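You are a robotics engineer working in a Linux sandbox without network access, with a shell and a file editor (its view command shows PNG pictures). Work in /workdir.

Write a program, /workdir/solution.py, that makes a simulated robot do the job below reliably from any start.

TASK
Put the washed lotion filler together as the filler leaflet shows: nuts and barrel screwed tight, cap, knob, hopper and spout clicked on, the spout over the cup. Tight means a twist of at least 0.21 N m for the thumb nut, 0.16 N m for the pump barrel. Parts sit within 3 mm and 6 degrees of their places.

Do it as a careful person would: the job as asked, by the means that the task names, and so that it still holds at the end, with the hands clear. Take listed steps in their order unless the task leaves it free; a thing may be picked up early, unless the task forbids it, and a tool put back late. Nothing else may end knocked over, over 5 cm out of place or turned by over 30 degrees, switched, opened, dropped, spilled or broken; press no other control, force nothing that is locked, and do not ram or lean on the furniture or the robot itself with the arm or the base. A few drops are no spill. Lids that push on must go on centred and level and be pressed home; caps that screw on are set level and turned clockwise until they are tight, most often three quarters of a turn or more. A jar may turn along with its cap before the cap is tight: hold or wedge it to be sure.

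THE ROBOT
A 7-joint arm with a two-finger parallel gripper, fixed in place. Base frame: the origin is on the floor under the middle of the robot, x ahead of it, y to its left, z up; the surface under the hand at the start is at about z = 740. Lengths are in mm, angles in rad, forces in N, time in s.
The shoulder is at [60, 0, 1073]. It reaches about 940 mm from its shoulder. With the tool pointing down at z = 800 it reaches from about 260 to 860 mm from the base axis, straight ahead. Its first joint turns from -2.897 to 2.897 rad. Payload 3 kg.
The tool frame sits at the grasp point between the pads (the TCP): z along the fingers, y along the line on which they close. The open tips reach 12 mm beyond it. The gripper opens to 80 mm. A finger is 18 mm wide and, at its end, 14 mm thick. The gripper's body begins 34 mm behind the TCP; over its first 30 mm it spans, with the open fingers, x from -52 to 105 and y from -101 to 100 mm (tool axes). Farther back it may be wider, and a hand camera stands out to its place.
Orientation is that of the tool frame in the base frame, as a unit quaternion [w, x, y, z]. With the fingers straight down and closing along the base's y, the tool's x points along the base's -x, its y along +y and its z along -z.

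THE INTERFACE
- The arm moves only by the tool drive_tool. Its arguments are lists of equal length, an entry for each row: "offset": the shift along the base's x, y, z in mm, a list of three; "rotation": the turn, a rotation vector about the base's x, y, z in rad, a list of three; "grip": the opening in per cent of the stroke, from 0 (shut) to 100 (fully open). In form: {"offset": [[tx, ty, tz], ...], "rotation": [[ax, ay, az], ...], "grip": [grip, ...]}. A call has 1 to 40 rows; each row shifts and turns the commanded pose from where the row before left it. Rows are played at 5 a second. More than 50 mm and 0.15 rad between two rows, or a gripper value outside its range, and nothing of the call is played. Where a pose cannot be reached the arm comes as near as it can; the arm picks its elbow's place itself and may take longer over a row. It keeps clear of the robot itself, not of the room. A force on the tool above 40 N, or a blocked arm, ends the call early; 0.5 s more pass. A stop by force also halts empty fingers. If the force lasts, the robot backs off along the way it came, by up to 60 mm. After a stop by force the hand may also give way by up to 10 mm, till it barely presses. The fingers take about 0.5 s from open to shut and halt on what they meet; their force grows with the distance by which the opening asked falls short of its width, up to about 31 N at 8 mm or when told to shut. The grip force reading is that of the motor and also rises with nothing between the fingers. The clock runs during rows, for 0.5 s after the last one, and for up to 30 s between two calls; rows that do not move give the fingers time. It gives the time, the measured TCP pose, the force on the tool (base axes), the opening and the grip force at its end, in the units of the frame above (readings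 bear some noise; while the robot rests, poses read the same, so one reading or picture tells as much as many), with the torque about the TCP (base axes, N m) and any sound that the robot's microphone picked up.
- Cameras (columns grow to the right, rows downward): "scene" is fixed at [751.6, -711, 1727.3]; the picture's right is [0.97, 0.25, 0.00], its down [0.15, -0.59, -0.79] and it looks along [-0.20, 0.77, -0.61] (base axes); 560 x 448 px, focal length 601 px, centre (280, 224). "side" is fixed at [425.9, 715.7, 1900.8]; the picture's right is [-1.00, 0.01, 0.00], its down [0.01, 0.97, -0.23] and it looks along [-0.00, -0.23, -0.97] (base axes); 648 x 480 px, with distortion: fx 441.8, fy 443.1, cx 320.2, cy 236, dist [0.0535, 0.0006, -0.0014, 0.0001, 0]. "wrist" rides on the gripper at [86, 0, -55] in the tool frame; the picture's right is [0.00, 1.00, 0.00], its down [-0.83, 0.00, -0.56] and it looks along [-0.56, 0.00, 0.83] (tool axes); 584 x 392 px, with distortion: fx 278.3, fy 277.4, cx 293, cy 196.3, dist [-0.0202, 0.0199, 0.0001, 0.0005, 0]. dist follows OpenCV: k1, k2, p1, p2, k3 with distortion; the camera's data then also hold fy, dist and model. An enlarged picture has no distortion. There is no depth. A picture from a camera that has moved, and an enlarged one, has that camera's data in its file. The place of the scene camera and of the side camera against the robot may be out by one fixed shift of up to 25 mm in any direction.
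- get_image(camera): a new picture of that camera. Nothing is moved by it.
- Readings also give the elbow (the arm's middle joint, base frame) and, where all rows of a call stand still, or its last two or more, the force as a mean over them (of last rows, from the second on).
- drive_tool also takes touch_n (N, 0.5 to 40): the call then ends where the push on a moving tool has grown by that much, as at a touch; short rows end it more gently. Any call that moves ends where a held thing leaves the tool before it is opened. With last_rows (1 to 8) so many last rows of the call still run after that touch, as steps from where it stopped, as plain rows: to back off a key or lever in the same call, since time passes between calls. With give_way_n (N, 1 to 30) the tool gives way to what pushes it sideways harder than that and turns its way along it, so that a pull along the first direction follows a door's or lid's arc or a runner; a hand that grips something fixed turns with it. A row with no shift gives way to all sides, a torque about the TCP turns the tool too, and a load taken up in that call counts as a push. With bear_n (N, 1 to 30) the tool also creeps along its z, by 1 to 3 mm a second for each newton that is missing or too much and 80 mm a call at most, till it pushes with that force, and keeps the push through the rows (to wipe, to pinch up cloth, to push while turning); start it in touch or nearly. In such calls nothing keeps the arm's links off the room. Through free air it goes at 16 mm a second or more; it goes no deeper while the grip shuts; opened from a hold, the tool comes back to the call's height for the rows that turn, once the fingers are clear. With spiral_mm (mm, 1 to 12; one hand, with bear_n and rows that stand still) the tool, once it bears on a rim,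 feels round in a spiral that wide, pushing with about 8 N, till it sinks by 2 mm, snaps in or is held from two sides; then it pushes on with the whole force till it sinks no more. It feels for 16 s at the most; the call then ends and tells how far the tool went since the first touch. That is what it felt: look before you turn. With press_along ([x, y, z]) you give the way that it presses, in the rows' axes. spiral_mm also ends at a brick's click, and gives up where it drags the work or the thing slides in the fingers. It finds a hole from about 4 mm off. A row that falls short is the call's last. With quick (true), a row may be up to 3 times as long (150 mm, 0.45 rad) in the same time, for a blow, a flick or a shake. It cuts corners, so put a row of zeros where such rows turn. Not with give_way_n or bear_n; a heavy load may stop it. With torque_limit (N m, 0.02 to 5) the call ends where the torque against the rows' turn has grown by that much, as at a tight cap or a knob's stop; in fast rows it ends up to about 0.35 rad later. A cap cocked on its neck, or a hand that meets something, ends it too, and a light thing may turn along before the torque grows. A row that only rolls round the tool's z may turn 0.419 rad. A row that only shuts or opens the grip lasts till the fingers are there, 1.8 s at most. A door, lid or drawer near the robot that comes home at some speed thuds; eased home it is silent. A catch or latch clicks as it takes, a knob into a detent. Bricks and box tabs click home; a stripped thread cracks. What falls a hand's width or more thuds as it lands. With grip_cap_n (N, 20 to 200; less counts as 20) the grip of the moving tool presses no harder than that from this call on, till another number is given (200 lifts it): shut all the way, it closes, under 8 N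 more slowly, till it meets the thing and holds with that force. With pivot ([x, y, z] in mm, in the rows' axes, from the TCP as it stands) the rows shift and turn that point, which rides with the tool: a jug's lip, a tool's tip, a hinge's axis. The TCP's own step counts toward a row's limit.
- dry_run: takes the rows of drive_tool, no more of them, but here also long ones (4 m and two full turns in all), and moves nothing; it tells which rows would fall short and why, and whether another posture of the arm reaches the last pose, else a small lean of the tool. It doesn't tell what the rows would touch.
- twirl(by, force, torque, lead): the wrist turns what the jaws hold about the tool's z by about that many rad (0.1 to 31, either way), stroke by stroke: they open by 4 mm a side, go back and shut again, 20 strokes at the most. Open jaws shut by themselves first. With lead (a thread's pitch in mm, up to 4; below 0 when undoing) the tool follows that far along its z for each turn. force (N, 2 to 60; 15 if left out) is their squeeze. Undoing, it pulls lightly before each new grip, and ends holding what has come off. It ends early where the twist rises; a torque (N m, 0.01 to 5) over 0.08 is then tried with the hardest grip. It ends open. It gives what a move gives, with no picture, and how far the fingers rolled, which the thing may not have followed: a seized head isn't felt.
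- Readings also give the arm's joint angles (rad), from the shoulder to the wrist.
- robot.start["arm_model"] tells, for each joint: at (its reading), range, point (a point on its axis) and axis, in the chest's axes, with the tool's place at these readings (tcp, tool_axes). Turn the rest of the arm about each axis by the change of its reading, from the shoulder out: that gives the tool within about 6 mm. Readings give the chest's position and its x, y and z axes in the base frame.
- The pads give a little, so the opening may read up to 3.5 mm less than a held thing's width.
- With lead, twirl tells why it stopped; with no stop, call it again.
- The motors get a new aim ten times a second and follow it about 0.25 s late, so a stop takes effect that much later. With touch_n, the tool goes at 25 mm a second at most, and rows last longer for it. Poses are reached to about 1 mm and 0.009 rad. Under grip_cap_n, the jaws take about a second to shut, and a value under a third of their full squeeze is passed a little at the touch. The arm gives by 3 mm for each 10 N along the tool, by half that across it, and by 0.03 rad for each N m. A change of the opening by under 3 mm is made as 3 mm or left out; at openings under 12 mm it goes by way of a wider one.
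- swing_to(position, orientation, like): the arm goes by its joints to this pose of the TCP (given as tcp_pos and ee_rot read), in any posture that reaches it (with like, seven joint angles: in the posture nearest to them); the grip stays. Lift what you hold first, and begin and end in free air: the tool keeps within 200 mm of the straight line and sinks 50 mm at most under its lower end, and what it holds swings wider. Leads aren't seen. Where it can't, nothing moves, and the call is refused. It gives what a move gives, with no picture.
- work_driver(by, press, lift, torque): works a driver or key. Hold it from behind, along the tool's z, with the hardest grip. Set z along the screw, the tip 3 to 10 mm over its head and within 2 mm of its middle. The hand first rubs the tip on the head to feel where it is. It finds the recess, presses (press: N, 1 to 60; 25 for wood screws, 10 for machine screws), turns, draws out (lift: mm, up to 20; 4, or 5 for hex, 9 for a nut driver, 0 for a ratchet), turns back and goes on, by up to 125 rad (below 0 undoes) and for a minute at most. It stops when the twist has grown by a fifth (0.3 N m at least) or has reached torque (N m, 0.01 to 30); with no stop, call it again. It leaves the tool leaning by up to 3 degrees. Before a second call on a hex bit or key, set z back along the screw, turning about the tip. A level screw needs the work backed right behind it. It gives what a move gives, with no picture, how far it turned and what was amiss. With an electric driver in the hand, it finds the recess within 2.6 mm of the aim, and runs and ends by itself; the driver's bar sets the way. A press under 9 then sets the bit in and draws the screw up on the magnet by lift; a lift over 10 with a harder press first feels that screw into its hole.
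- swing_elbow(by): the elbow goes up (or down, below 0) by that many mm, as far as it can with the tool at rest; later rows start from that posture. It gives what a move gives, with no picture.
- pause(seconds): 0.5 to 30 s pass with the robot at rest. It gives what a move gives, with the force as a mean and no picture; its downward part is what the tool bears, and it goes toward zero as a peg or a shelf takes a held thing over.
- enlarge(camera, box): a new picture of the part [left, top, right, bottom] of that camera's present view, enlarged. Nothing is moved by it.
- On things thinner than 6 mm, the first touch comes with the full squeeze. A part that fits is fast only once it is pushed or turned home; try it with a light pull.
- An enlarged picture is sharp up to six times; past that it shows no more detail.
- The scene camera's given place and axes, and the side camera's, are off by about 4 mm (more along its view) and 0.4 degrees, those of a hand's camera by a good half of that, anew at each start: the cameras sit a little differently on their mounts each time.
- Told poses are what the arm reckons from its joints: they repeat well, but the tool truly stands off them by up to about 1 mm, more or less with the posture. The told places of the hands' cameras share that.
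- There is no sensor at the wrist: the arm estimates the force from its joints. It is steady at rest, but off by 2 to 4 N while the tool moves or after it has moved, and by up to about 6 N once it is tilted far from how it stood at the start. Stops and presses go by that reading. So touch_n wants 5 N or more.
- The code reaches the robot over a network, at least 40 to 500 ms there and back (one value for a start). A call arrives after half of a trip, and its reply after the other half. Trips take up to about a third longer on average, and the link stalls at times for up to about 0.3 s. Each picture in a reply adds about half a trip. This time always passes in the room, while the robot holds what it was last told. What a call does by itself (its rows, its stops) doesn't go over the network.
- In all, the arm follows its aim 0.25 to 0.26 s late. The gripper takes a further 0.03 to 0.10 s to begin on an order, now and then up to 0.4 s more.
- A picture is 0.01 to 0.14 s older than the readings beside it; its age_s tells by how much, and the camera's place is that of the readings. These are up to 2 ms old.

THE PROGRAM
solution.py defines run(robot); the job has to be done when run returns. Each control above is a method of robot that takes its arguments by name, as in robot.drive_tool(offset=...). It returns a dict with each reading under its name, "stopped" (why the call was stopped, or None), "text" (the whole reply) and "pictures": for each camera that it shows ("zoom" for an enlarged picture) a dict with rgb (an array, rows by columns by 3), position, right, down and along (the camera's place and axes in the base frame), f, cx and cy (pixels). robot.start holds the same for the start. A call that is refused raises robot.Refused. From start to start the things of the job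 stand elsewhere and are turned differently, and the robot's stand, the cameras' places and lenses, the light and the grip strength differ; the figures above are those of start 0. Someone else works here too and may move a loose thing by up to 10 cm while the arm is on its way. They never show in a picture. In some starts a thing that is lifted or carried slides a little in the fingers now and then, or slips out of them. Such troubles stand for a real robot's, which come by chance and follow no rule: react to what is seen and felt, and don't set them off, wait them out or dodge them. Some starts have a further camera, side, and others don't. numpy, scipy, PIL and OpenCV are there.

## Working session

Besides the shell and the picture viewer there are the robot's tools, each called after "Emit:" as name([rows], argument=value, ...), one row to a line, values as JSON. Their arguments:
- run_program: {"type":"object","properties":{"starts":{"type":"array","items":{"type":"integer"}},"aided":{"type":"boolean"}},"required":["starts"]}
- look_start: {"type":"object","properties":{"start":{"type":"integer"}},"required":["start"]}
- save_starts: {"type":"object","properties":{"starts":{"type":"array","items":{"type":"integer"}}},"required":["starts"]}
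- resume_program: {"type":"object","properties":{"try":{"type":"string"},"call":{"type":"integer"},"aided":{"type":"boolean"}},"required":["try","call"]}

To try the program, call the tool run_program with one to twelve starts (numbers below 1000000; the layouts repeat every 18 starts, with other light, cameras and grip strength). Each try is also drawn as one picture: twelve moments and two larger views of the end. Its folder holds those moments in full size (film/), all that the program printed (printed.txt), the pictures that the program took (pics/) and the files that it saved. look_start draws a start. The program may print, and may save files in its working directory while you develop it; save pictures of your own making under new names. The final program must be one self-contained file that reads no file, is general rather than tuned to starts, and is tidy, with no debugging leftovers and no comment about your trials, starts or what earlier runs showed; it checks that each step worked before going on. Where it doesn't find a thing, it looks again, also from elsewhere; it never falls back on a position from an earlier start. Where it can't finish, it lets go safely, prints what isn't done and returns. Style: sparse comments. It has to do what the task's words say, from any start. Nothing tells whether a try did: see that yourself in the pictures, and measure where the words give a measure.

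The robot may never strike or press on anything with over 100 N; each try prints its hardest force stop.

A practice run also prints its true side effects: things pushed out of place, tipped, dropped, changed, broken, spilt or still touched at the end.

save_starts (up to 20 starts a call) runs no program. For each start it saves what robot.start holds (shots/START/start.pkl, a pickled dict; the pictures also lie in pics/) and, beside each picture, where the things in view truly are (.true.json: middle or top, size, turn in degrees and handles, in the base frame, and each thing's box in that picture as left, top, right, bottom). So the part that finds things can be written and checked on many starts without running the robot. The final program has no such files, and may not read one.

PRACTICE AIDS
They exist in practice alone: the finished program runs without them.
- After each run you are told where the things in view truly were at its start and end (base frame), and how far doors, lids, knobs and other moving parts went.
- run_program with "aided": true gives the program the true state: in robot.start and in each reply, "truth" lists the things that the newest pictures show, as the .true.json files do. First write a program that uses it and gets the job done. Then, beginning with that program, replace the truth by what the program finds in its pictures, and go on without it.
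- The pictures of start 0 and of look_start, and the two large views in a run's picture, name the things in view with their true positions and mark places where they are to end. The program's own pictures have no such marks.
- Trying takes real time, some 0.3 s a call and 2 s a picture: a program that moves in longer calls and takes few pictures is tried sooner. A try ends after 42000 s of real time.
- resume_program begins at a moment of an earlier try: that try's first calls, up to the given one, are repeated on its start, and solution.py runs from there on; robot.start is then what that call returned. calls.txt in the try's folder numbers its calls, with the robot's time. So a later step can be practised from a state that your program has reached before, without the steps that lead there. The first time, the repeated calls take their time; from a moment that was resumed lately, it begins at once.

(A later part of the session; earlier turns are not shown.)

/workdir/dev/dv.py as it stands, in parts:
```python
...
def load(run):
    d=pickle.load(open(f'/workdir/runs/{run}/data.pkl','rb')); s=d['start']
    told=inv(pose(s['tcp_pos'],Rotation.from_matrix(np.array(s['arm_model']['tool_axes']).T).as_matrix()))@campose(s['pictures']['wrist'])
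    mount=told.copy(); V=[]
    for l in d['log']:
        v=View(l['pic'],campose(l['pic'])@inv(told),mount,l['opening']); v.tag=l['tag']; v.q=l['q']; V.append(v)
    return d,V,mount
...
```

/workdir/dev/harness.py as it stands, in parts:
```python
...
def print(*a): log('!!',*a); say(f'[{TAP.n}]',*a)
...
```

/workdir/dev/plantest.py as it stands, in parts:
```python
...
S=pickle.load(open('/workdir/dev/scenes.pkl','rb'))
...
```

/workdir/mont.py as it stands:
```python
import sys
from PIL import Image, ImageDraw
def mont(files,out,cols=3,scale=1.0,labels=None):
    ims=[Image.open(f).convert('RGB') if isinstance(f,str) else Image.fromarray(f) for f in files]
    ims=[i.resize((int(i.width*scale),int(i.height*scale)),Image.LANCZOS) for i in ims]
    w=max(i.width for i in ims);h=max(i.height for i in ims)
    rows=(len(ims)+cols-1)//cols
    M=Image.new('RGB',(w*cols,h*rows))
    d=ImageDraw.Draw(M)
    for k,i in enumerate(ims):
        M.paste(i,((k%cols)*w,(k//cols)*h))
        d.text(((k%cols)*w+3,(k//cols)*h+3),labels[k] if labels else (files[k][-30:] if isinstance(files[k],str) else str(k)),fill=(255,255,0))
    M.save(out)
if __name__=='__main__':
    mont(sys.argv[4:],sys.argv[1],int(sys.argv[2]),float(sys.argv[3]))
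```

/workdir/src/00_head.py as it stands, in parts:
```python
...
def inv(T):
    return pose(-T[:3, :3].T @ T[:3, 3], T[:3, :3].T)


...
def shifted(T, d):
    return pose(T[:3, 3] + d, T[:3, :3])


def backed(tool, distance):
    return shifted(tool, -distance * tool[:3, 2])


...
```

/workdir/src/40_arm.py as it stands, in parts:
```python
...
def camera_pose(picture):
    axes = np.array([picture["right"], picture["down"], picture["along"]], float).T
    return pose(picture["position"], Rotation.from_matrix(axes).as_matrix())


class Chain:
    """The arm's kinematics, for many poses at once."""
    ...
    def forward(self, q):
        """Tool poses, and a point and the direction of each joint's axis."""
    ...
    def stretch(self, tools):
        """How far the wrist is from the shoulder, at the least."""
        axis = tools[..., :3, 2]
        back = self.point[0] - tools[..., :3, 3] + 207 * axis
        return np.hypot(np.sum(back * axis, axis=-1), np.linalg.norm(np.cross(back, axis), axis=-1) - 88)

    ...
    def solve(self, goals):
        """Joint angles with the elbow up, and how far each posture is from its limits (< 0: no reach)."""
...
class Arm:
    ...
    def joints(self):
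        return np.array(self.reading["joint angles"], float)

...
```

View /workdir/runs/069_start213/film.png

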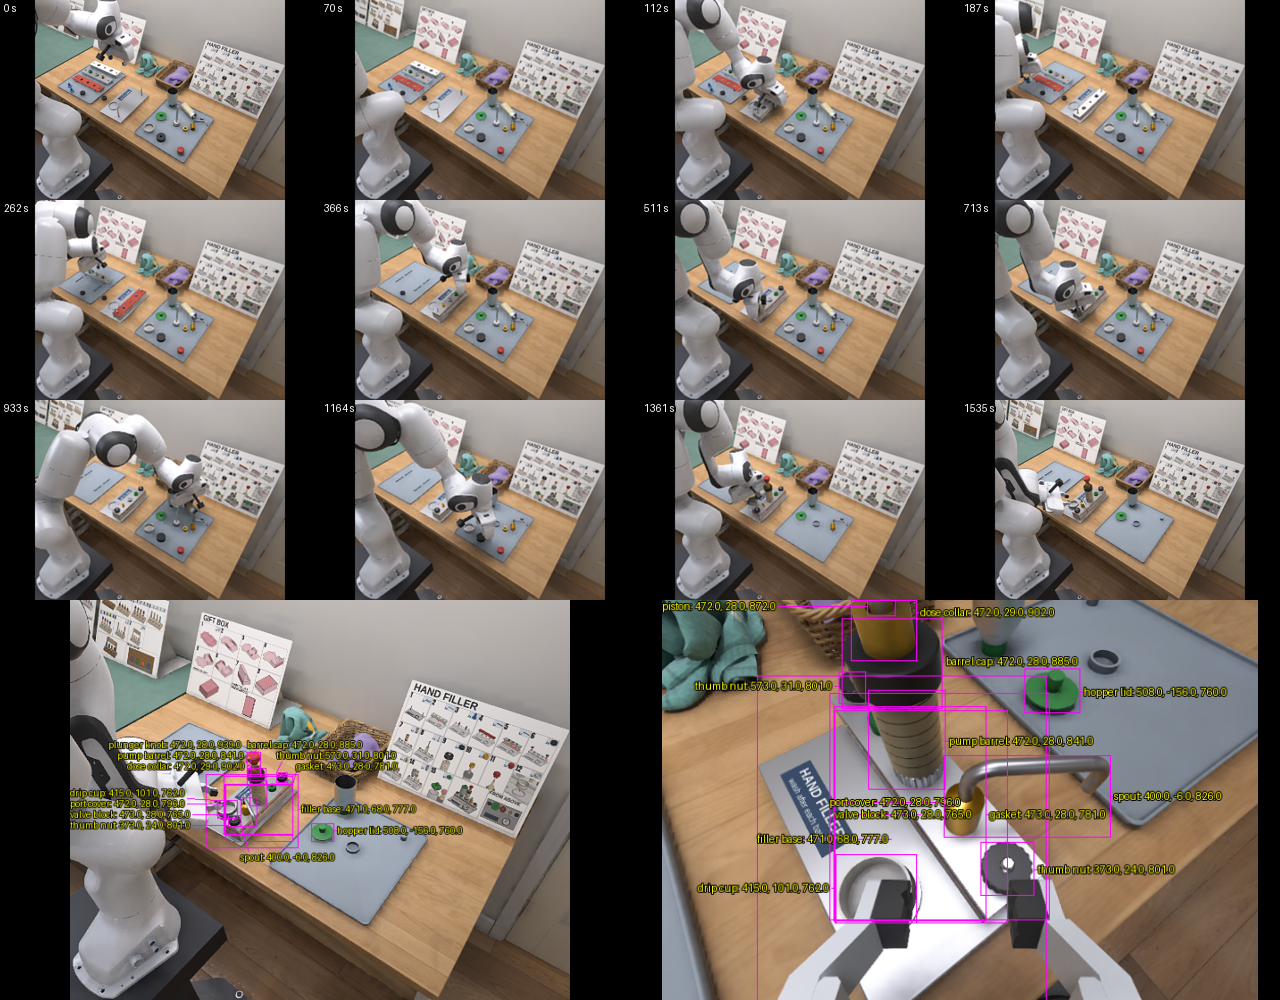

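```bash
cd /workdir; tail -48 runs/069_start213/calls.txt | tr '\n' ';'; echo; tail -40 runs/069_start231/calls.txt | tr '\n' ';'; echo; ls runs/069_start213/pics | tail -4; for r in 049_start141 057_start159; do sed -n '/mark spout/,/mark hopper/p' runs/$r/log.txt | grep -E "plan|travel|!!|reach|confirm" | cut -c1-210; echo; done
```

```text
586 1453.6 s enlarge;587 1456.8 s drive_tool;588 1457.0 s enlarge;589 1459.1 s drive_tool;590 1460.5 s drive_tool;591 1461.9 s drive_tool;592 1463.8 s drive_tool;593 1465.4 s drive_tool;594 1467.4 s drive_tool;595 1467.5 s enlarge;596 1470.7 s drive_tool;597 1474.2 s drive_tool;598 1479.6 s drive_tool;599 1479.7 s enlarge;600 1481.5 s drive_tool;601 1483.1 s drive_tool;602 1487.9 s drive_tool;603 1488.0 s enlarge;604 1489.7 s drive_tool;605 1491.5 s drive_tool;606 1497.5 s drive_tool;607 1497.6 s enlarge;608 1499.9 s drive_tool;609 1501.3 s drive_tool;610 1502.8 s drive_tool;611 1504.2 s drive_tool;612 1506.6 s drive_tool;613 1512.8 s drive_tool;614 1514.2 s drive_tool;615 1515.1 s drive_tool;616 1516.5 s drive_tool;617 1517.3 s drive_tool;618 1518.7 s drive_tool;619 1519.5 s drive_tool;620 1520.9 s drive_tool;621 1521.8 s drive_tool;622 1523.2 s drive_tool;623 1524.0 s drive_tool;624 1525.4 s drive_tool;625 1526.2 s drive_tool;626 1527.6 s drive_tool;627 1528.5 s drive_tool;628 1529.8 s drive_tool;629 1530.7 s drive_tool;630 1532.1 s drive_tool;631 1532.9 s drive_tool;632 1534.3 s drive_tool;633 1535.1 s drive_tool;
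737 1940.3 s drive_tool;738 1942.1 s drive_tool;739 1944.3 s drive_tool;740 1944.5 s enlarge;741 1948.2 s drive_tool;742 1954.2 s drive_tool;743 1959.8 s drive_tool;744 1960.1 s enlarge;745 1962.2 s drive_tool;746 1964.0 s drive_tool;747 1968.9 s drive_tool;748 1969.2 s enlarge;749 1971.2 s drive_tool;750 1973.2 s drive_tool;751 1979.3 s drive_tool;752 1979.6 s enlarge;753 1982.2 s drive_tool;754 1983.8 s drive_tool;755 1985.3 s drive_tool;756 1987.1 s drive_tool;757 1989.7 s drive_tool;758 1995.7 s drive_tool;759 1997.2 s drive_tool;760 1998.6 s drive_tool;761 2000.2 s drive_tool;762 2001.6 s drive_tool;763 2003.2 s drive_tool;764 2004.6 s drive_tool;765 2006.2 s drive_tool;766 2007.6 s drive_tool;767 2009.2 s drive_tool;768 2010.6 s drive_tool;769 2012.2 s drive_tool;770 2013.6 s drive_tool;771 2015.2 s drive_tool;772 2016.6 s drive_tool;773 2018.2 s drive_tool;774 2019.6 s drive_tool;775 2021.2 s drive_tool;776 2022.6 s drive_tool;
660_zoom.json
660_zoom.png
664_zoom.json
664_zoom.png
[597 1538s] plan spout merit 0.01 via None [393.63 401.4  756.96] z[100.  -0.  -0.] yaw90.0 (array([-5.97,  0.6 , 19.  ]), 1.57, [12.0, 12.0], [0.86, 0.03, 0.09, 0.06])
[600 1559s] travel [ 539.8  -327.36  837.89] tops [985. 985.] miss [1.01 1.15] astray 50
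[614 1595s] travel [412.37 401.39 792.37] tops [1012. 1012.] miss [0.9  0.51] astray 30
[624 1612s] travel [ 401.96  389.91 1080.  ] tops [ 862. 1080.] miss [0.78 0.63] astray 8
[625 1614s] plan spout merit 0.01 via cover [417.96  25.12 795.06] z[  0.   0. 100.] yaw-28.2 (array([-5.32,  0.53, 21.72]), 1.1, [12.0, 12.0], [0.03, 0.09, 0.06])
[626 1625s] travel [450.41 401.66 828.02] tops [1069.  828.] miss [1.4  0.25] astray 4
[639 1650s] travel [474.29 119.72 849.9 ] tops [897. 897.] miss [0.39 0.88] astray 6
[643 1656s] travel [391.63 135.72 879.9 ] tops [909. 909.] miss [0.81 0.4 ] astray 2
[647 1664s]    > drive_tool {'touch_n': 15} | ft_force: [-2.5, 1.5, 1.5] opening: 23.2 out of reach, approached as far as the arm can: row 6 (row 6: joint 4 at its end (1 is at the shoulder); short by 6.0 mm an
[647 1664s] !! spout: the arm stopped on its way: out of reach
[650 1671s] travel [532.3  377.83 807.18] tops [1058.  807.] miss [0.5  0.23] astray 82
[658 1688s] travel [ 463.65  314.06 1080.  ] tops [ 934. 1080.] miss [0.68 0.61] astray 1
[659 1694s] travel [-114.61  649.97 1100.  ] tops [1081. 1100.] miss [0.46 0.32] astray 44
[661 1696s] travel [  36.63  658.98 1100.  ] tops [1100. 1100.] miss [0.81 0.62] astray 36
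[663 1699s] travel [ 185.94  633.27 1100.  ] tops [1100. 1100.] miss [0.62 0.85] astray 27
[665 1701s] travel [ 325.46  574.18 1100.  ] tops [1101. 1100.] miss [0.58 0.81] astray 20
[667 1704s] travel [ 447.82  484.83 1100.  ] tops [1100. 1100.] miss [0.39 0.8 ] astray 13
[669 1706s] travel [ 546.58  369.94 1100.  ] tops [1100. 1100.] miss [0.77 0.66] astray 6
[671 1709s] travel [ 616.54  235.54 1100.  ] tops [1100. 1100.] miss [0.52 0.92] astray 2
[673 1712s] travel [ 654.01   88.74 1100.  ] tops [1100. 1100.] miss [0.75 0.19] astray 3
[675 1714s] travel [ 657.01  -62.74 1100.  ] tops [1100. 1100.] miss [0.93 0.58] astray 10
[677 1717s] travel [ 625.39 -210.91 1100.  ] tops [1100. 1100.] miss [0.59 0.66] astray 14
[679 1719s] travel [ 560.82 -347.97 1100.  ] tops [1100. 1100.] miss [0.7  0.36] astray 20
[681 1722s] travel [ 466.69 -466.69 1100.  ] tops [1100. 1100.] miss [0.85 0.65] astray 27
[684 1735s] travel [500.23 371.42 881.47] tops [1097.  925.] miss [0.56 0.41] astray 3
[686 1737s] travel [500.23 371.42 881.47] tops [881. 881.] miss [0.7 0.2] astray 8
[688 1741s] travel [500.23 371.42 881.47] tops [882. 881.] miss [1.61 0.57] astray 34
[691 1774s] travel [ 450.76  332.28 1080.  ] tops [ 914. 1080.] miss [2.49 0.42] astray 10
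[692 1775s] plan spout merit 0.01 via None [472.49 379.93 756.95] z[-50.  -86.6  -0. ] yaw-30.0 (array([-5.97,  0.6 , 19.  ]), 1.57, [12.0, 12.0], [0.79, 0.01, 0.1, 0.05])
[694 1788s] travel [524.85 384.09 837.36] tops [1059.  905.] miss [0.47 0.38] astray 6
[703 1804s] travel [463.09 363.69 793.01] tops [796. 793.] miss [0.44 0.36] astray 16
[710 1819s] plan spout merit 0.01 via None [564.94 339.3  756.95] z[-100.    0.   -0.] yaw-90.0 (array([-5.97,  0.6 , 19.  ]), 1.57, [12.0, 12.0], [0.88, 0.01, 0.1, 0.05])
[711 1827s] travel [463.17 363.79 837.1 ] tops [837. 837.] miss [0.84 0.7 ] astray 14
[720 1846s] travel [546.23 339.34 792.45] tops [796. 792.] miss [0.44 0.29] astray 13
[727 1858s] plan spout merit 0.01 via cover [416.89  23.72 795.08] z[  0.   0. 100.] yaw-28.2 (array([-5.32,  0.53, 21.72]), 1.1, [12.0, 12.0], [0.01, 0.1, 0.05])
[728 1865s] travel [508.81 339.93 828.18] tops [835. 828.] miss [0.5  0.31] astray 53
[739 1892s] travel [473.47 118.18 850.2 ] tops [957. 957.] miss [0.32 0.63] astray 12
[743 1898s] travel [390.92 134.69 880.2 ] tops [911. 911.] miss [0.97 0.64] astray 2
[747 1906s]    > drive_tool {'touch_n': 15} | ft_force: [-1.8, -0.1, 1.1] opening: 23.2 out of reach, approached as far as the arm can: row 7 (row 7: joint 4 at its end (1 is at the shoulder); short by 6.0 mm a
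[747 1906s] !! spout: the arm stopped on its way: out of reach
[750 1913s] travel [531.83 378.77 807.5 ] tops [1054.  808.] miss [1.38 0.67] astray 71
[757 1929s] travel [ 463.66  314.04 1080.  ] tops [ 934. 1080.] miss [0.47 0.73] astray 2
[758 1935s] travel [-181.92  634.43 1100.  ] tops [1081. 1100.] miss [0.5  0.25] astray 49
[760 1937s] travel [ -32.45  659.2  1100.  ] tops [1100. 1100.] miss [1.2  0.33] astray 41
[762 1940s] travel [ 118.73  649.23 1100.  ] tops [1100. 1100.] miss [0.57 0.93] astray 33
[764 1942s] travel [ 263.65  605.05 1100.  ] tops [1099. 1100.] miss [0.64 0.85] astray 25
[766 1945s] travel [ 394.68  528.98 1100.  ] tops [1100. 1100.] miss [0.78 0.92] astray 17
[768 1948s] travel [ 504.92  425.04 1100.  ] tops [1100. 1100.] miss [0.51 0.75] astray 10
[770 1950s] travel [ 588.54  298.7  1100.  ] tops [1100. 1100.] miss [0.37 0.88] astray 5
[772 1953s] travel [ 641.15  156.62 1100.  ] tops [1100. 1100.] miss [0.52 0.39] astray 2
[774 1955s] travel [ 659.97    6.28 1100.  ] tops [1099. 1100.] miss [0.5  0.68] astray 4
[776 1958s] travel [ 644.01 -144.38 1100.  ] tops [1100. 1100.] miss [0.87 0.6 ] astray 9
[778 1960s] travel [ 594.12 -287.44 1100.  ] tops [1099. 1100.] miss [0.4  0.24] astray 16
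[780 1963s] travel [ 512.92 -415.35 1100.  ] tops [1100. 1100.] miss [0.38 0.62] astray 23
[783 1975s] travel [500.27 371.95 881.43] tops [1096.  905.] miss [1.56 0.63] astray 3
[785 1977s] travel [500.27 371.95 881.43] tops [881. 881.] miss [1.22 0.54] astray 10
[787 1981s] travel [500.27 371.95 881.43] tops [881. 881.] miss [1.62 0.32] astray 35
[790 2010s] travel [ 450.07  333.23 1080.  ] tops [ 914. 1080.] miss [1.69 0.68] astray 9
[791 2011s] plan spout merit 0.01 via cover [416.91  23.38 794.73] z[  0.   0. 100.] yaw-88.2 (array([-7.67,  0.77, 21.14]), 1.3, [12.0, 4.5], [0.01, 0.05, 0.11, 0.05])
[793 2024s] travel [514.35 365.93 836.73] tops [1051.  905.] miss [0.06 0.45] astray 4
[802 2041s] travel [369.76  85.61 849.2 ] tops [802. 849.] miss [0.95 0.59] astray 9
[804 2043s] travel [307.64  38.44 879.2 ] tops [853. 879.] miss [0.39 0.46] astray 5
[808 2054s] travel [417.63  32.41 849.34] tops [989. 989.] miss [1.21 0.32] astray 14
[815 2065s] plan spout merit 0.02 via cover [417.11  24.14 794.87] z[  0.   0. 100.] yaw-148.2 (array([ -0. , -50. ,  59.1]), 0.0, [12.0, 12.0], [0.05, 0.1, 0.05])
[818 2081s] travel [367.1   22.74 929.7 ] tops [965. 965.] miss [1.12 0.16] astray 46
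[829 2109s] travel [485.88 122.   892.05] tops [1048. 1048.] miss [0.4  0.15] astray 1
[831 2111s] travel [417.59 171.24 922.05] tops [896. 922.] miss [0.95 0.15] astray 1
[835 2121s] travel [393.6   64.12 892.73] tops [1013. 1013.] miss [0.59 0.58] astray 11
[844 2138s] travel [ 553.98   81.87 1080.  ] tops [ 946. 1080.] miss [0.33 0.65] astray 11
[845 2139s] plan spout merit 0.03 seat (array([  0.  , -49.03,  59.26]), 0.33, [12.0, 12.0], [0.03])
[846 2146s] travel [380.27  86.8  925.8 ] tops [1073.  926.] miss [0.25 0.1 ] astray 5
[857 2166s] travel [389.27  99.59 888.33] tops [945. 945.] miss [0.55 0.8 ] astray 5
[861 2176s] travel [492.49 153.34 918.33] tops [1008. 1008.] miss [0.95 0.2 ] astray 2
[865 2187s] travel [415.04  74.75 888.55] tops [1029. 1029.] miss [1.3  0.27] astray 2
[873 2198s]   confirm spout [ 0.11 -0.58 -0.15] [ 2.64  0.14 -0.21] score 0.95 seen 1.00
[876 2213s] travel [403.84 -28.88 875.93] tops [985. 985.] miss [1.59 0.3 ] astray 3
[889 2234s]   confirm spout [-1.43  0.9  -1.12] [-0.55 -0.24 -1.43] score 0.90 seen 0.85

[561 1357s] plan spout merit 0.01 via None [484.02 409.25 756.84] z[100.  -0.  -0.] yaw90.0 (array([-5.97,  0.6 , 19.  ]), 1.57, [12.0, 12.0], [0.85, 0.03, 0.09, 0.05])
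[564 1377s] travel [ 540.86 -325.04  835.8 ] tops [985. 985.] miss [1.4  0.15] astray 36
[577 1408s] travel [504.   409.28 792.79] tops [993. 993.] miss [2.63 0.44] astray 23
[588 1425s] travel [ 434.88  352.82 1080.  ] tops [ 927. 1080.] miss [1.64 0.61] astray 7
[589 1426s] plan spout merit 0.01 via cover [416.72  25.38 795.3 ] z[  0.   0. 100.] yaw-28.4 (array([-5.32,  0.53, 21.72]), 1.1, [12.0, 12.0], [0.03, 0.09, 0.05])
[591 1442s] travel [540.7  409.82 828.24] tops [1072.  905.] miss [0.36 0.19] astray 8
[604 1465s] travel [473.88 119.52 849.97] tops [897. 897.] miss [0.62 0.5 ] astray 9
[608 1472s] travel [391.35 136.15 879.97] tops [949. 949.] miss [0.7 0.5] astray 1
[612 1479s]    > drive_tool {'touch_n': 15} | ft_force: [1.7, 3.1, 1.4] opening: 23.1 out of reach, approached as far as the arm can: row 7 (row 7: joint 4 at its end (1 is at the shoulder); short by 6.0 mm and
[612 1479s] !! spout: the arm stopped on its way: out of reach
[615 1486s] travel [532.25 365.41 806.92] tops [1053.  807.] miss [0.41 0.62] astray 58
[623 1502s] travel [ 460.14  319.17 1080.  ] tops [ 870. 1080.] miss [0.65 0.41] astray 24
[625 1510s] travel [-114.61  649.97 1100.  ] tops [1081. 1100.] miss [0.4  0.43] astray 48
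[627 1512s] travel [  36.63  658.98 1100.  ] tops [1100. 1100.] miss [0.42 0.54] astray 41
[629 1514s] travel [ 185.94  633.27 1100.  ] tops [1100. 1100.] miss [0.61 0.47] astray 32
[631 1516s] travel [ 325.46  574.18 1100.  ] tops [1100. 1100.] miss [0.4  0.46] astray 24
[633 1518s] travel [ 447.82  484.83 1100.  ] tops [1100. 1100.] miss [1.5  0.36] astray 17
[635 1520s] travel [ 546.58  369.94 1100.  ] tops [1099. 1100.] miss [1.33 0.39] astray 10
[637 1522s] travel [ 616.54  235.54 1100.  ] tops [1100. 1100.] miss [0.87 0.51] astray 4
[639 1524s] travel [ 654.01   88.74 1100.  ] tops [1099. 1100.] miss [1.24 0.62] astray 1
[641 1526s] travel [ 657.01  -62.74 1100.  ] tops [1099. 1100.] miss [0.89 0.16] astray 4
[643 1528s] travel [ 625.39 -210.91 1100.  ] tops [1100. 1100.] miss [1.   0.57] astray 12
[645 1531s] travel [ 560.82 -347.97 1100.  ] tops [1100. 1100.] miss [1.08 0.59] astray 18
[647 1533s] travel [ 466.69 -466.69 1100.  ] tops [1100. 1100.] miss [1.1  0.85] astray 25
[650 1544s] travel [501.26 376.55 881.42] tops [1096.  905.] miss [2.03 0.63] astray 5
[652 1546s] travel [501.26 376.55 881.42] tops [881. 881.] miss [2.27 0.46] astray 12
[654 1550s] travel [501.26 376.55 881.42] tops [880. 881.] miss [2.57 0.35] astray 38
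[657 1584s] travel [ 448.44  335.41 1080.  ] tops [ 914. 1080.] miss [2.23 0.65] astray 10
[658 1585s] plan spout merit 0.01 via None [518.12 361.1  756.79] z[-86.6 -50.   -0. ] yaw-60.0 (array([-5.97,  0.6 , 19.  ]), 1.57, [12.0, 12.0], [0.89, 0.04, 0.06, 0.03])
[660 1599s] travel [534.11 366.19 838.36] tops [1058.  905.] miss [0.72 0.5 ] astray 2
[669 1612s] travel [501.65 351.6  791.52] tops [795. 792.] miss [0.76 0.2 ] astray 0
[676 1622s] plan spout merit 0.01 via cover [416.81  27.56 795.91] z[  0.   0. 100.] yaw-58.3 (array([-5.32,  0.53, 21.72]), 1.1, [12.0, 4.5], [0.04, 0.06, 0.11, 0.05])
[677 1631s] travel [470.52 333.56 828.45] tops [834. 828.] miss [0.85 0.24] astray 25
[686 1648s] travel [383.14  96.73 851.07] tops [799. 851.] miss [0.91 0.14] astray 13
[688 1649s] travel [450.56 135.96 881.07] tops [855. 881.] miss [1.4  0.19] astray 15
[692 1658s] travel [414.41  30.56 849.46] tops [969. 969.] miss [0.57 0.37] astray 8
[698 1667s] plan spout merit 0.02 via cover [416.57  26.13 794.31] z[  0.   0. 100.] yaw-148.3 (array([ -0. , -50. ,  59.1]), 0.0, [12.0, 12.0], [0.06, 0.11, 0.05])
[701 1681s] travel [373.9   -1.39 926.83] tops [965. 965.] miss [1.6  0.52] astray 23
[712 1705s] travel [484.26 125.96 886.89] tops [1044. 1044.] miss [0.77 0.37] astray 3
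[714 1707s] travel [416.05 175.3  916.89] tops [891. 917.] miss [0.45 0.37] astray 15
[718 1716s] travel [390.17  67.49 888.59] tops [1009. 1009.] miss [0.53 0.5 ] astray 11
[726 1729s] travel [ 551.75   95.78 1080.  ] tops [ 943. 1080.] miss [0.4  0.31] astray 2
[726 1729s] plan spout merit 0.03 via cover [416.15  25.33 796.01] z[  0.   0. 100.] yaw-178.3 (array([  0.  , -29.85,  60.01]), 0.8, [12.0, 12.0], [0.11, 0.05])
[727 1736s] travel [372.13  97.39 908.91] tops [1072.  909.] miss [1.22 0.85] astray 12
[740 1760s] travel [387.56  82.77 890.51] tops [1007. 1007.] miss [0.29 0.29] astray 1
[744 1769s] travel [490.63 136.8  890.51] tops [1011. 1011.] miss [0.63 0.32] astray 14
[748 1781s] travel [415.78  57.99 889.35] tops [1049. 1049.] miss [1.15 0.35] astray 1
[754 1790s] plan spout merit 0.05 seat (array([  0.  , -48.67,  59.41]), 0.46, [12.0, 12.0], [0.05])
[755 1792s] travel [413.31 109.64 921.53] tops [911. 922.] miss [1.37 0.58] astray 6
[768 1812s] travel [387.6  102.49 888.13] tops [945. 945.] miss [1.83 0.62] astray 5
[772 1819s] travel [490.86 156.15 888.13] tops [948. 948.] miss [1.2  0.45] astray 8
[777 1831s] travel [415.02  76.43 887.7 ] tops [1048. 1048.] miss [0.62 0.48] astray 1
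[785 1841s]   confirm spout [-0.01 -0.5   0.44] [ 2.26  0.61 -1.28] score 0.94 seen 0.92
[788 1855s] travel [410.89 -28.75 874.59] tops [985. 985.] miss [0.46 0.08] astray 7
[802 1874s]   confirm spout [ 0.65  0.26 -0.25] [-0.63 -0.04 -2.13] score 0.92 seen 0.84
```

```bash
cd /workdir; grep -h -i "reach" runs/0[3-6]*/log.txt | cut -c1-700 | head -12; cat dev/harness.py dev/job.py
```

```text
[647 1664s]    > drive_tool {'touch_n': 15} | ft_force: [-2.5, 1.5, 1.5] opening: 23.2 out of reach, approached as far as the arm can: row 6 (row 6: joint 4 at its end (1 is at the shoulder); short by 6.0 mm and 0.0 rad)
[647 1664s] !! spout: the arm stopped on its way: out of reach
[747 1906s]    > drive_tool {'touch_n': 15} | ft_force: [-1.8, -0.1, 1.1] opening: 23.2 out of reach, approached as far as the arm can: row 7 (row 7: joint 4 at its end (1 is at the shoulder); short by 6.0 mm and 0.0 rad)
[747 1906s] !! spout: the arm stopped on its way: out of reach
[612 1479s]    > drive_tool {'touch_n': 15} | ft_force: [1.7, 3.1, 1.4] opening: 23.1 out of reach, approached as far as the arm can: row 7 (row 7: joint 4 at its end (1 is at the shoulder); short by 6.0 mm and 0.0 rad)
[612 1479s] !! spout: the arm stopped on its way: out of reach

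import pickle,base64,zlib,sys,time,json,io,traceback
np.set_printoptions(precision=2,suppress=True,linewidth=200)
STATE=pickle.loads(zlib.decompress(base64.b64decode(STATE))) if STATE else None
NAMES={'filler base':'base','valve block':'block','check valve':'valve','port cover':'cover','thumb nut':'nut','pump barrel':'barrel','barrel cap':'cap','dose collar':'collar','plunger knob':'knob','drip cup':'cup','hopper lid':'lid'}
class Tap:
    def __init__(self,robot):
        self.r=robot; self.n=STATE['call'] if STATE else 0; self.Refused=robot.Refused; self.start=dict(robot.start); self.clock=0; self.truth=robot.start.get('truth')
        if STATE:
            for k,v in STATE['start'].items(): self.start[k]=v
    def __getattr__(self,name):
        def f(**k):
            self.n+=1
            out=getattr(self.r,name)(**k)
            self.clock=out.get('clock',self.clock)
            if 'joint angles' in out: JOINTS.append((self.n,name,out['joint angles']))
            if out.get('truth'): self.truth=out['truth']
            st=out.get('stopped') or ''
            if st and 'as much as was asked' not in st or 'heard' in out or name=='drive_tool' and set(out)-set(SKIP)-PLAIN or 'bear_n' in k:
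                log('   >',name,{a:b for a,b in k.items() if a not in('offset','rotation','grip')},'|',' '.join(l for l in out['text'].split('\n') if l.split(':')[0] not in SKIP)[:420])
            return out
        return f
SKIP=('clock','tcp_pos','ee_rot','joint angles','elbow','chest position','chest axes','grasp_force','truth',"joints allow a turn about the tool's z of",'stops so far','ft_torque')
PLAIN={'stopped','text','ft_force','mean force','ft_torque','opening','pictures'}
LAG=False; VERBOSE=False; ONCE=False; TAP=None; MARKS={}; JOINTS=[]; FITS=[]; LOG=open('log.txt','w'); say=print
def log(*a): say(f'[{TAP.n} {TAP.clock:.0f}s]',*a,file=LOG,flush=True)
def print(*a): log('!!',*a); say(f'[{TAP.n}]',*a)
def show(T):
    return f'{T[:3,3]} z{T[:3,2]*100} yaw{np.degrees(bearing(T[:3,0])):.1f}'
def record(tag,name,T,views):
    FITS.append((tag,name,T.copy(),[(v.call,v.tool,v.mount.copy(),v.opening) for v in views]))
def mark(w,step):
    s=TAP.start; lens=s['pictures']['wrist']
    keep={k:s[k] for k in('arm_model','chest position','chest axes','tcp_pos')}
    keep['pictures']={'wrist':{**lens,'rgb':np.zeros(lens['rgb'].shape,np.uint8)}}
    plain=lambda o:{k:v for k,v in vars(o).items() if k not in('arm','scene','chain','robot','reading','planner','lens','hold','grasp','origin')}
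    MARKS[step]=zlib.compress(pickle.dumps(dict(call=TAP.n,step=step,start=keep,worker=plain(w),scene=plain(w.scene),arm=plain(w.arm),joints=w.arm.joints,tool=w.arm.tool)))
    log('== mark',step,f'cpu {time.process_time():.0f}'); dump()
def dump():
    pickle.dump(JOINTS,open('joints.pkl','wb'))
    pickle.dump(MARKS,open('marks.pkl','wb')); pickle.dump(FITS,open('fits.pkl','wb'))
def restore(w,robot):
    for k in('worker','scene','arm'): vars(w if k=='worker' else getattr(w,k)).update(STATE[k])
    w.arm.reading=robot.start
    if 'built' in STATE['worker']: w.scene.built=STATE['worker']['built']
    if 'tcp_pos' not in robot.start: w.arm.rows([],rest=1)
def tell(*names):
    for t in TAP.truth or []:
        n=NAMES.get(t['name'],t['name'])
        if n in names: log('   truth',n,t['centre'],t['foot_top_z'],'yaw',t['yaw'],'tilt',t['tilt'],{k:v for k,v in t.items() if k not in('name','centre','size','yaw','tilt','foot_top_z','box')} or '')
def keep_view(view,picture):
    view.call=TAP.n
    pickle.dump(dict(f=picture['f'],cx=picture['cx'],cy=picture['cy'],png=cv2.imencode('.jpg',view.rgb,[cv2.IMWRITE_JPEG_QUALITY,97,cv2.IMWRITE_JPEG_SAMPLING_FACTOR,cv2.IMWRITE_JPEG_SAMPLING_FACTOR_444])[1],tool=view.tool,mount=view.mount.copy(),opening=view.opening),open(f'v{TAP.n:04d}.pkl','wb'))
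_init,_ready,_carry=Job.__init__,Job.get_ready,Job.carry_out
LABELS=[s.name+('b' if any(t.name==s.name for t in STEPS[:k]) else '') for k,s in enumerate(STEPS)]
def ready(self):
    if STATE:
        restore(self,TAP.r)
        if isinstance(self.scene.built,list): self.scene.built={s.name:(s.seat.target,s.seat.local) for s in STEPS if s.name in self.scene.built}
        if LATE:
            n=STEPS[LABELS.index(STATE['step'])].name; self.arm.aim=self.arm.tool; self.arm.asked=self.arm.opening; T=self.scene.places.pop(n); self.scene.last[n]=pose(self.arm.tool[:3,3],T[:3,:3])
    else: _ready(self)
def carry(self,step):
    k=STEPS.index(step)
    if STATE and k<LABELS.index(STATE['step']): return
    mark(self,LABELS[k])
    if LABELS[k]==STOP: raise Failed('dev stop')
    _carry(self,step)
Job.get_ready,Job.carry_out=ready,carry
_run=run
def run(robot):
    global TAP
    TAP=Tap(robot)
    try: _run(TAP)
    except Exception: log(traceback.format_exc()); raise
    finally: dump(); say('end',TAP.n,'calls',round(TAP.clock),'s, cpu',round(time.process_time()))
```

```bash
cd /workdir; export OMP_NUM_THREADS=1; cat dev/dv.py | head -40; cat dev/plantest.py; cat > /tmp/q.py <<'E'
import sys,pickle,glob,json,zlib,numpy as np
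sys.path.insert(0,'/workdir'); import solution as S
np.set_printoptions(precision=3,suppress=True,linewidth=200)
st=pickle.loads(zlib.decompress(pickle.load(open('runs/057_start159/marks.pkl','rb'))['spout']))
ch=S.Chain(st['start']); print(ch.range.T); print(ch.point[0])
Q=np.array([q for f in glob.glob('runs/0[4-6]*/joints.pkl') for _,_,q in pickle.load(open(f,'rb'))]); print(len(Q)); print(Q.min(0),Q.max(0)); print(np.sort(Q[:,3])[-60:])
J=pickle.load(open('runs/057_start159/joints.pkl','rb'))
for n,_,q in J:
    if 606<n<616: print(n,q)
told=st['arm']['told']
for f in sorted(glob.glob('runs/069_start213/pics/*.json'))[-5:]+sorted(glob.glob('runs/069_start231/pics/*.json'))[-4:]:
    T=S.camera_pose(json.load(open(f)))@S.inv(told); print(f[-26:],T[:3,3],T[:3,2],*ch.solve(T[None]))
E
python3 /tmp/q.py
```

```text
import sys,glob,pickle,json,os
sys.path.insert(0,'/workdir')
from mont import mont
for f in sorted(glob.glob('/workdir/src/*.py')): exec(compile(open(f).read(),f,'exec'))
np.set_printoptions(precision=2,suppress=True,linewidth=200)
def campose(p): return pose(p['position'],Rotation.from_matrix(np.array([p['right'],p['down'],p['along']]).T).as_matrix())
def load(run):
    d=pickle.load(open(f'/workdir/runs/{run}/data.pkl','rb')); s=d['start']
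    told=inv(pose(s['tcp_pos'],Rotation.from_matrix(np.array(s['arm_model']['tool_axes']).T).as_matrix()))@campose(s['pictures']['wrist'])
    mount=told.copy(); V=[]
    for l in d['log']:
        v=View(l['pic'],campose(l['pic'])@inv(told),mount,l['opening']); v.tag=l['tag']; v.q=l['q']; V.append(v)
    return d,V,mount
def tpose(t):
    T=pose(t['centre'],rot(EZ*np.radians(t['yaw']))); T[2,3]=t['foot_top_z'][0]; return T
def draw(view,items,k=1.0,others=(),crop=True,fingers=True):
    im=cv2.resize(view.rgb,None,fx=k,fy=k,interpolation=cv2.INTER_CUBIC); P=[]
    for shape,T in items:
        t=Trace(view,shape,T,others,fingers)
        for p in (t.pixels+0.5)*k-0.5: cv2.circle(im,(int(p[0]*16),int(p[1]*16)),14,(255,0,255),-1,cv2.LINE_AA,4); P.append(p)
    if crop and P:
        P=np.array(P); lo=np.maximum(P.min(0)-25,0).astype(int); hi=(P.max(0)+25).astype(int); im=im[lo[1]:hi[1],lo[0]:hi[0]]
    return np.ascontiguousarray(im)
def getview(run,call,tool=None,mount=None,opening=None):
    p=pickle.load(open(f'/workdir/runs/{run}/v{call:04d}.pkl','rb')); p['rgb']=cv2.imdecode(p['png'],1)
    v=View(p,p['tool'],p['mount'] if mount is None else mount,p['opening']); v.call=call; return v
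def log(*a): pass
def record(*a): pass
def show(T): return f'{T[:3,3]} z{T[:3,2]*100} yaw{np.degrees(bearing(T[:3,0])):.1f}'
def fits(run): return pickle.load(open(f'/workdir/runs/{run}/fits.pkl','rb'))
def sheet(run,calls,out='/tmp/f.png',cols=3,k=1.0):
    F=fits(run); ims=[];lab=[]
    for c in calls:
        its=[f for f in F if any(v[0]==c for v in f[3])]
        if not its: print('no fit at',c); continue
        v=getview(run,*[v for v in its[-1][3] if v[0]==c][0]); last={f[1]:f[2] for f in its}
        ims.append(draw(v,[(shape_of(n),T) for n,T in last.items()],k,crop=False)); lab.append(f'{c} '+' '.join(last))
    mont(ims,out,cols,1.0,lab)
def load2(run):
    d=pickle.load(open(f'/workdir/runs/{run}/data.pkl','rb')); mount=d['told'].copy()
exec(open('/workdir/dev/dv.py').read())
import time
S=pickle.load(open('/workdir/dev/scenes.pkl','rb'))
class FakeArm: astray=0; clicks=0
def setup(run):
    arm=FakeArm(); arm.chain=Chain(S[run]['start']); arm.mount=S[run]['mount']; sc=Scene(); sc.places={k:v.copy() for k,v in S[run]['places'].items()}; sc.furnish()
    return arm,sc,Planner(arm,sc)
def simulate(run,rng=None,routes=True):
    global log
    arm,sc,pl=setup(run); out=[]; t0=time.time()
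    def log(tag,name,merit,where=None,hold=None):
        if hold is None: out.append(f'{name} 0'); return
        m=float(merit[6:])
        if m>0.3 and where=='seat': return
        out.append(f'{name} {merit[6:]}'+('' if where=='seat' else ' port' if 'cover' in where else ' park')+(f' l{hold[1]}' if hold[1] else '')+(f' op{min(hold[2]):.0f}' if min(hold[2])<11 else '')+(f' x{hold[0][0]:.0f}' if abs(hold[0][0])>10 else '')+(f' tube{-hold[0][1]:.0f}' if hold[0][1]<-12 and name=='spout' else ''))
    job=Job.__new__(Job); job.arm,job.scene,job.planner=arm,sc,pl
    def goto(T,opening,load=None):
        if routes:
            try: pl.route(T,opening,load)
            except Failed: out.append('NOROUTE')
        arm.tool=T; arm.joints=arm.chain.solve(T[None])[0][0]
    moved=set()
    def carry(name,first,site,last):
        if rng is not None and name not in moved and rng.random()<0.5:
            moved.add(name); displace(sc,name,rng); return False
        T=sc.places[name]@first.spin@first.hold.T; goto(backed(T,75),first.opening); sc.places.pop(name); arm.tool=shifted(T,EZ*35)
        goto(site.at(sc,site.rise+20)@last.spin@last.hold.T,last.hold.width,(shape_of(name),inv(last.hold.T)))
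        sc.places[name]=site.at(sc)@last.spin; arm.tool=backed(site.at(sc,site.rest)@last.spin@last.hold.T,75); arm.joints=arm.chain.solve(arm.tool[None])[0][0]; return True
    job.carry=carry; job.let_go=lambda:0; job.stand_clear=lambda:0; job.press=lambda f:0
    arm.tool=pose(heading(1.)*660+EZ*1100,fingers_down(1+np.pi/2,-0.6)); arm.joints=arm.chain.solve(arm.tool[None])[0][0]
    def drag(name,far):
        T=sc.places[name]
        if np.linalg.norm(T[:2,3])<780: return False
        sc.places[name]=shifted(T,-np.sign(T[:3,0]@T[:3,3])*T[:3,0]*70); out.append(f'DRAG {np.linalg.norm(T[:2,3]):.0f}'); return True
    job.drag=drag
    for st in STEPS:
        t=time.time()
        if st.name in sc.built: continue
        try: job.bring(st)
        except Failed as e:
            out.append('FAILED '+str(e)); pickle.dump((run,st.name,sc.places),open(f'/tmp/fail_{run}_{st.name}_{int(t)%100000}.pkl','wb')); out.append(str(int(t)%100000))
        sc.build_in(st.name,st.seat,0)
        if time.time()-t>15: out.append(f'({st.name} {time.time()-t:.0f}s)')
        sc.places[st.name]=st.seat.at(sc)
    print(int(run.split('start')[1])%18,f'{time.time()-t0:.0f}s',' | '.join(out),flush=True)
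def displace(sc,name,rng):
    old=sc.places.pop(name); shape=shape_of(name); P=sc.cloud(list(sc.places))
    for _ in range(200):
        T=turned(shifted(old,heading(rng.uniform(0,7))*rng.uniform(40,100)),EZ*rng.uniform(-.5,.5),apply(old,shape.middle)); skin=apply(T,shape.skin); fl=sc.floor(skin)
        if fl.max()>TRAY or np.ptp(fl)>0 or np.linalg.norm(T[:2,3])>max(800,np.linalg.norm(old[:2,3])): continue
        T=shape.rested(T,fl[0]); skin=apply(T,shape.skin)
        if cKDTree(np.vstack([P,sc.fence])[:,:2]).query(skin[:,:2])[0].min()>8: sc.places[name]=T; return
    sc.places[name]=old
if __name__=='__main__':
    runs=[a for a in sys.argv[1:] if a in S] or list(S); opt=dict(a.split('=') for a in sys.argv[1:] if '=' in a)
    if 'half' in opt: runs=runs[int(opt['half'])::2]
    for run in runs: simulate(run,np.random.default_rng([int(opt['seed']),int(run.split('start')[1])]) if 'seed' in opt else None)
[[-2.862 -1.728 -2.862  0.105 -2.862 -0.576 -3.648]
 [ 2.862  1.728  2.862  3.037  2.862  3.124  2.077]]
[  60.1      0.024 1073.   ]
50140
[-2.258 -1.011 -2.512  0.586 -2.138 -0.319 -3.386] [2.585 1.454 2.381 3.033 1.911 2.321 2.086]
[2.978 2.978 2.978 2.978 2.978 2.979 2.979 2.979 2.979 2.979 2.979 2.979 2.979 2.979 2.979 2.979 2.979 2.979 2.979 2.979 2.981 2.981 2.981 2.981 2.981 2.981 2.981 2.983 2.983 2.985 2.986 2.986 2.99
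 2.99  2.99  2.991 2.991 2.991 2.991 2.993 2.995 2.995 2.995 2.995 2.995 2.998 2.998 3.012 3.018 3.021 3.023 3.025 3.025 3.032 3.032 3.032 3.032 3.032 3.033 3.033]
607 [0.976, -0.29, -0.187, 2.908, -1.51, 1.129, -0.581]
608 [0.967, -0.007, -0.18, 2.848, -1.609, 1.073, -0.337]
610 [1.012, -0.717, -0.159, 2.868, -1.309, 1.307, -1.045]
611 [0.794, -0.995, -0.375, 3.018, -1.581, 1.173, -1.237]
612 [0.557, -0.86, -0.201, 3.032, -1.574, 0.962, -1.133]
613 [0.557, -0.862, -0.201, 3.032, -1.574, 0.962, -1.134]
615 [0.84, 0.572, -0.07, 2.258, 0.56, -0.162, -0.314]
tart213/pics/645_zoom.json [432.847 402.172 792.96 ] [-0.458 -0.007 -0.889] [[ 0.69   0.625  0.052  1.911  0.332  0.999 -2.664]] [0.984]
tart213/pics/652_zoom.json [418.151 401.725 796.752] [-0.457 -0.012 -0.889] [[ 0.708  0.593  0.051  1.957  0.34   0.984 -2.655]] [0.993]
tart213/pics/656_zoom.json [474.436 120.553 850.782] [ 0.739 -0.491 -0.462] [[ 0.657  0.202 -0.087  2.655 -1.823  0.98  -0.307]] [0.381]
tart213/pics/660_zoom.json [392.284 136.602 880.809] [ 0.739 -0.493 -0.46 ] [[ 0.799 -0.014 -0.018  2.847 -1.605  1.057 -0.345]] [0.19]
tart213/pics/664_zoom.json [413.966  29.805 852.007] [ 0.739 -0.493 -0.46 ] [[ 0.473  0.033 -0.069  2.923 -2.055  0.997 -0.179]] [0.114]
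tart231/pics/802_zoom.json [544.512 339.108 797.608] [ 0.452  0.002 -0.892] [[ 1.175  0.641 -0.565  2.25  -0.385 -0.025  1.151]] [0.551]
tart231/pics/806_zoom.json [473.721 118.966 850.46 ] [ 0.744 -0.49  -0.455] [[ 0.659  0.203 -0.089  2.66  -1.833  0.988 -0.305]] [0.377]
tart231/pics/810_zoom.json [391.474 135.869 878.858] [ 0.744 -0.49  -0.455] [[ 0.802 -0.007 -0.019  2.85  -1.616  1.061 -0.343]] [0.187]
tart231/pics/814_zoom.json [413.731  28.845 849.564] [ 0.744 -0.49  -0.454] [[ 0.481  0.046 -0.075  2.923 -2.069  1.007 -0.175]] [0.114]
```

```bash
cd /workdir; export OMP_NUM_THREADS=1; cat > /tmp/q.py <<'E'
import sys,pickle,glob,json,zlib,numpy as np
sys.path.insert(0,'/workdir'); import solution as S
np.set_printoptions(precision=2,suppress=True,linewidth=200)
st=pickle.loads(zlib.decompress(pickle.load(open('runs/057_start159/marks.pkl','rb'))['spout']))
ch=S.Chain(st['start'])
for q4 in (2.7,2.8,2.9,2.95,3.0,3.032):
    _,P,_=ch.forward(np.array([[0,0,0,q4,0,0.8,0.]])); print(q4,np.linalg.norm(P[0,5]-P[0,0]))
rows=[]
for f in sorted(glob.glob('runs/0[4-6]*/joints.pkl')):
    J=pickle.load(open(f,'rb'))
    if not J: continue
    Q=np.array([q for _,_,q in J]); T,P,_=ch.forward(Q); s=ch.stretch(T); d=np.linalg.norm(P[:,5]-P[:,0],axis=1)
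    if s.min()<230: k=s.argmin(); print(f[5:-11],int(f[:-11].split('start')[1])%18,'min stretch',s.min().round(),'call',J[k][0],'d',d[k].round(),'min d',d.min().round(),'n<200',(s<200).sum())
for r,a,b in (('057_start159',604,616),('057_start159',684,704),('049_start141',800,820)):
    for n,_,q in pickle.load(open(f'runs/{r}/joints.pkl','rb')):
        if a<n<b: T,P,_=ch.forward(np.array([q])); print(r,n,T[0,:3,3],T[0,:3,2],ch.stretch(T),np.linalg.norm(P[0,5]-P[0,0]).round(),q[3])
told=st['arm']['told']
T=S.camera_pose(json.load(open('runs/069_start213/pics/664_zoom.json')))@S.inv(told)
for name,U in (('above',T),('seat',S.shifted(T,-S.EZ*33)),('back',S.backed(S.shifted(T,-S.EZ*33),75)),('back up',S.shifted(S.backed(T,75),S.EZ*30)),('back up',S.shifted(S.backed(T,75),S.EZ*90))): print(name,ch.stretch(U),*ch.solve(U[None]))
E
python3 /tmp/q.py; python3 - <<'E'
import pickle; print(list(pickle.load(open('/workdir/dev/scenes.pkl','rb'))))
E
```

```text
2.7 321.2338721756987
2.8 289.4521997975246
2.9 257.1828776411017
2.95 240.92007779591395
3.0 224.60814522300134
3.032 214.1581319976888
049_start141 15 min stretch 168.0 call 648 d 214.0 min d 214.0 n<200 6
057_start159 15 min stretch 169.0 call 613 d 214.0 min d 214.0 n<200 3
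057_start159 606 [473.68 117.93 948.12] [ 0.74 -0.5  -0.45] [259.34] 307.0 2.744
057_start159 607 [391.37 134.72 948.74] [ 0.74 -0.5  -0.45] [210.72] 255.0 2.908
057_start159 608 [391.92 135.48 880.38] [ 0.74 -0.5  -0.45] [227.78] 274.0 2.848
057_start159 610 [ 391.25  134.18 1089.59] [ 0.74 -0.5  -0.45] [228.43] 268.0 2.868
057_start159 611 [ 412.27   28.51 1089.97] [ 0.74 -0.5  -0.45] [174.89] 219.0 3.018
057_start159 612 [ 414.72   29.54 1063.58] [ 0.74 -0.5  -0.45] [169.06] 214.0 3.032
057_start159 613 [ 414.74   29.55 1064.21] [ 0.74 -0.5  -0.45] [169.06] 214.0 3.032
057_start159 615 [532.67 364.64 807.47] [ 0.39  0.22 -0.89] [442.48] 453.0 2.258
057_start159 686 [384.58  96.85 851.15] [ 0.39 -0.8  -0.45] [293.9] 328.0 2.677
057_start159 688 [451.17 134.52 880.48] [ 0.39 -0.8  -0.45] [356.81] 389.0 2.48
057_start159 690 [450.89 133.56 968.5 ] [ 0.39 -0.8  -0.45] [347.6] 377.0 2.519
057_start159 691 [414.86  29.98 969.49] [ 0.39 -0.8  -0.45] [249.34] 285.0 2.815
057_start159 692 [414.77  29.36 849.76] [ 0.39 -0.8  -0.45] [272.1] 313.0 2.726
057_start159 694 [415.32  29.45 833.68] [ 0.4  -0.8  -0.45] [278.58] 320.0 2.704
057_start159 695 [415.03  29.52 816.63] [ 0.4  -0.8  -0.45] [285.47] 327.0 2.681
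057_start159 696 [415.28  29.79 815.61] [ 0.4  -0.8  -0.45] [286.08] 328.0 2.679
057_start159 697 [415.24  29.96 815.46] [ 0.4  -0.8  -0.45] [286.08] 328.0 2.679
057_start159 698 [385.27  89.82 848.87] [ 0.4  -0.8  -0.45] [289.54] 325.0 2.688
057_start159 699 [385.03  88.85 964.15] [ 0.4  -0.8  -0.45] [268.93] 298.0 2.772
057_start159 700 [375.22  -1.59 965.15] [ 0.    0.01 -1.  ] [246.95] 247.0 2.93
057_start159 701 [374.83  -1.89 925.94] [ 0.    0.01 -1.  ] [234.24] 235.0 2.969
057_start159 703 [376.73  -2.94 885.66] [ 0. -0. -1.] [228.61] 229.0 2.986
049_start141 802 [370.6   86.1  848.84] [-0.06 -0.96 -0.27] [390.68] 408.0 2.416
049_start141 804 [308.23  38.9  880.37] [-0.06 -0.96 -0.27] [308.4] 328.0 2.679
049_start141 806 [308.45  38.82 989.5 ] [-0.06 -0.96 -0.27] [294.11] 318.0 2.709
049_start141 807 [419.32  32.8  989.15] [-0.06 -0.96 -0.27] [367.82] 394.0 2.461
049_start141 808 [418.36  32.4  850.29] [-0.06 -0.96 -0.27] [390.54] 412.0 2.402
049_start141 810 [418.53  33.02 834.39] [-0.05 -0.96 -0.27] [394.92] 416.0 2.388
049_start141 811 [418.71  33.15 834.74] [-0.06 -0.96 -0.27] [395.05] 416.0 2.388
049_start141 812 [418.18  33.33 815.71] [-0.06 -0.96 -0.27] [401.66] 422.0 2.367
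049_start141 813 [418.62  32.68 817.32] [-0.06 -0.96 -0.27] [401.34] 422.0 2.368
049_start141 814 [418.62  32.68 817.32] [-0.06 -0.96 -0.27] [401.34] 422.0 2.368
049_start141 815 [422.42 104.95 836.85] [-0.06 -0.96 -0.27] [441.55] 458.0 2.239
049_start141 816 [421.28 105.3  965.3 ] [-0.06 -0.96 -0.27] [418.29] 439.0 2.307
049_start141 817 [367.53  22.64 966.46] [ 0.  0. -1.] [242.06] 245.0 2.939
049_start141 818 [367.31  23.21 930.55] [-0. -0. -1.] [229.93] 232.0 2.976
above 201.45680098528433 [[ 0.47  0.03 -0.07  2.92 -2.06  1.   -0.18]] [0.11]
seat 219.46661428275274 [[ 0.56  0.19 -0.13  2.87 -2.09  1.03 -0.06]] [0.17]
back 174.1305236488422 [[ 0.69 -0.03 -0.02  3.01 -1.8   1.05 -0.17]] [0.03]
back up 146.86827184399692 [[ 0.6  -0.39  0.05  3.04 -1.65  0.98 -0.48]] [-1.]
back up 135.83365227613547 [[ 0.56 -0.75  0.09  3.04 -1.44  0.94 -0.84]] [-1.]
['022_start19', '022_start27', '023_start18', '023_start20', '023_start21', '023_start23', '023_start24', '023_start26', '023_start30', '023_start33', '024_start31', '024_start35']
```

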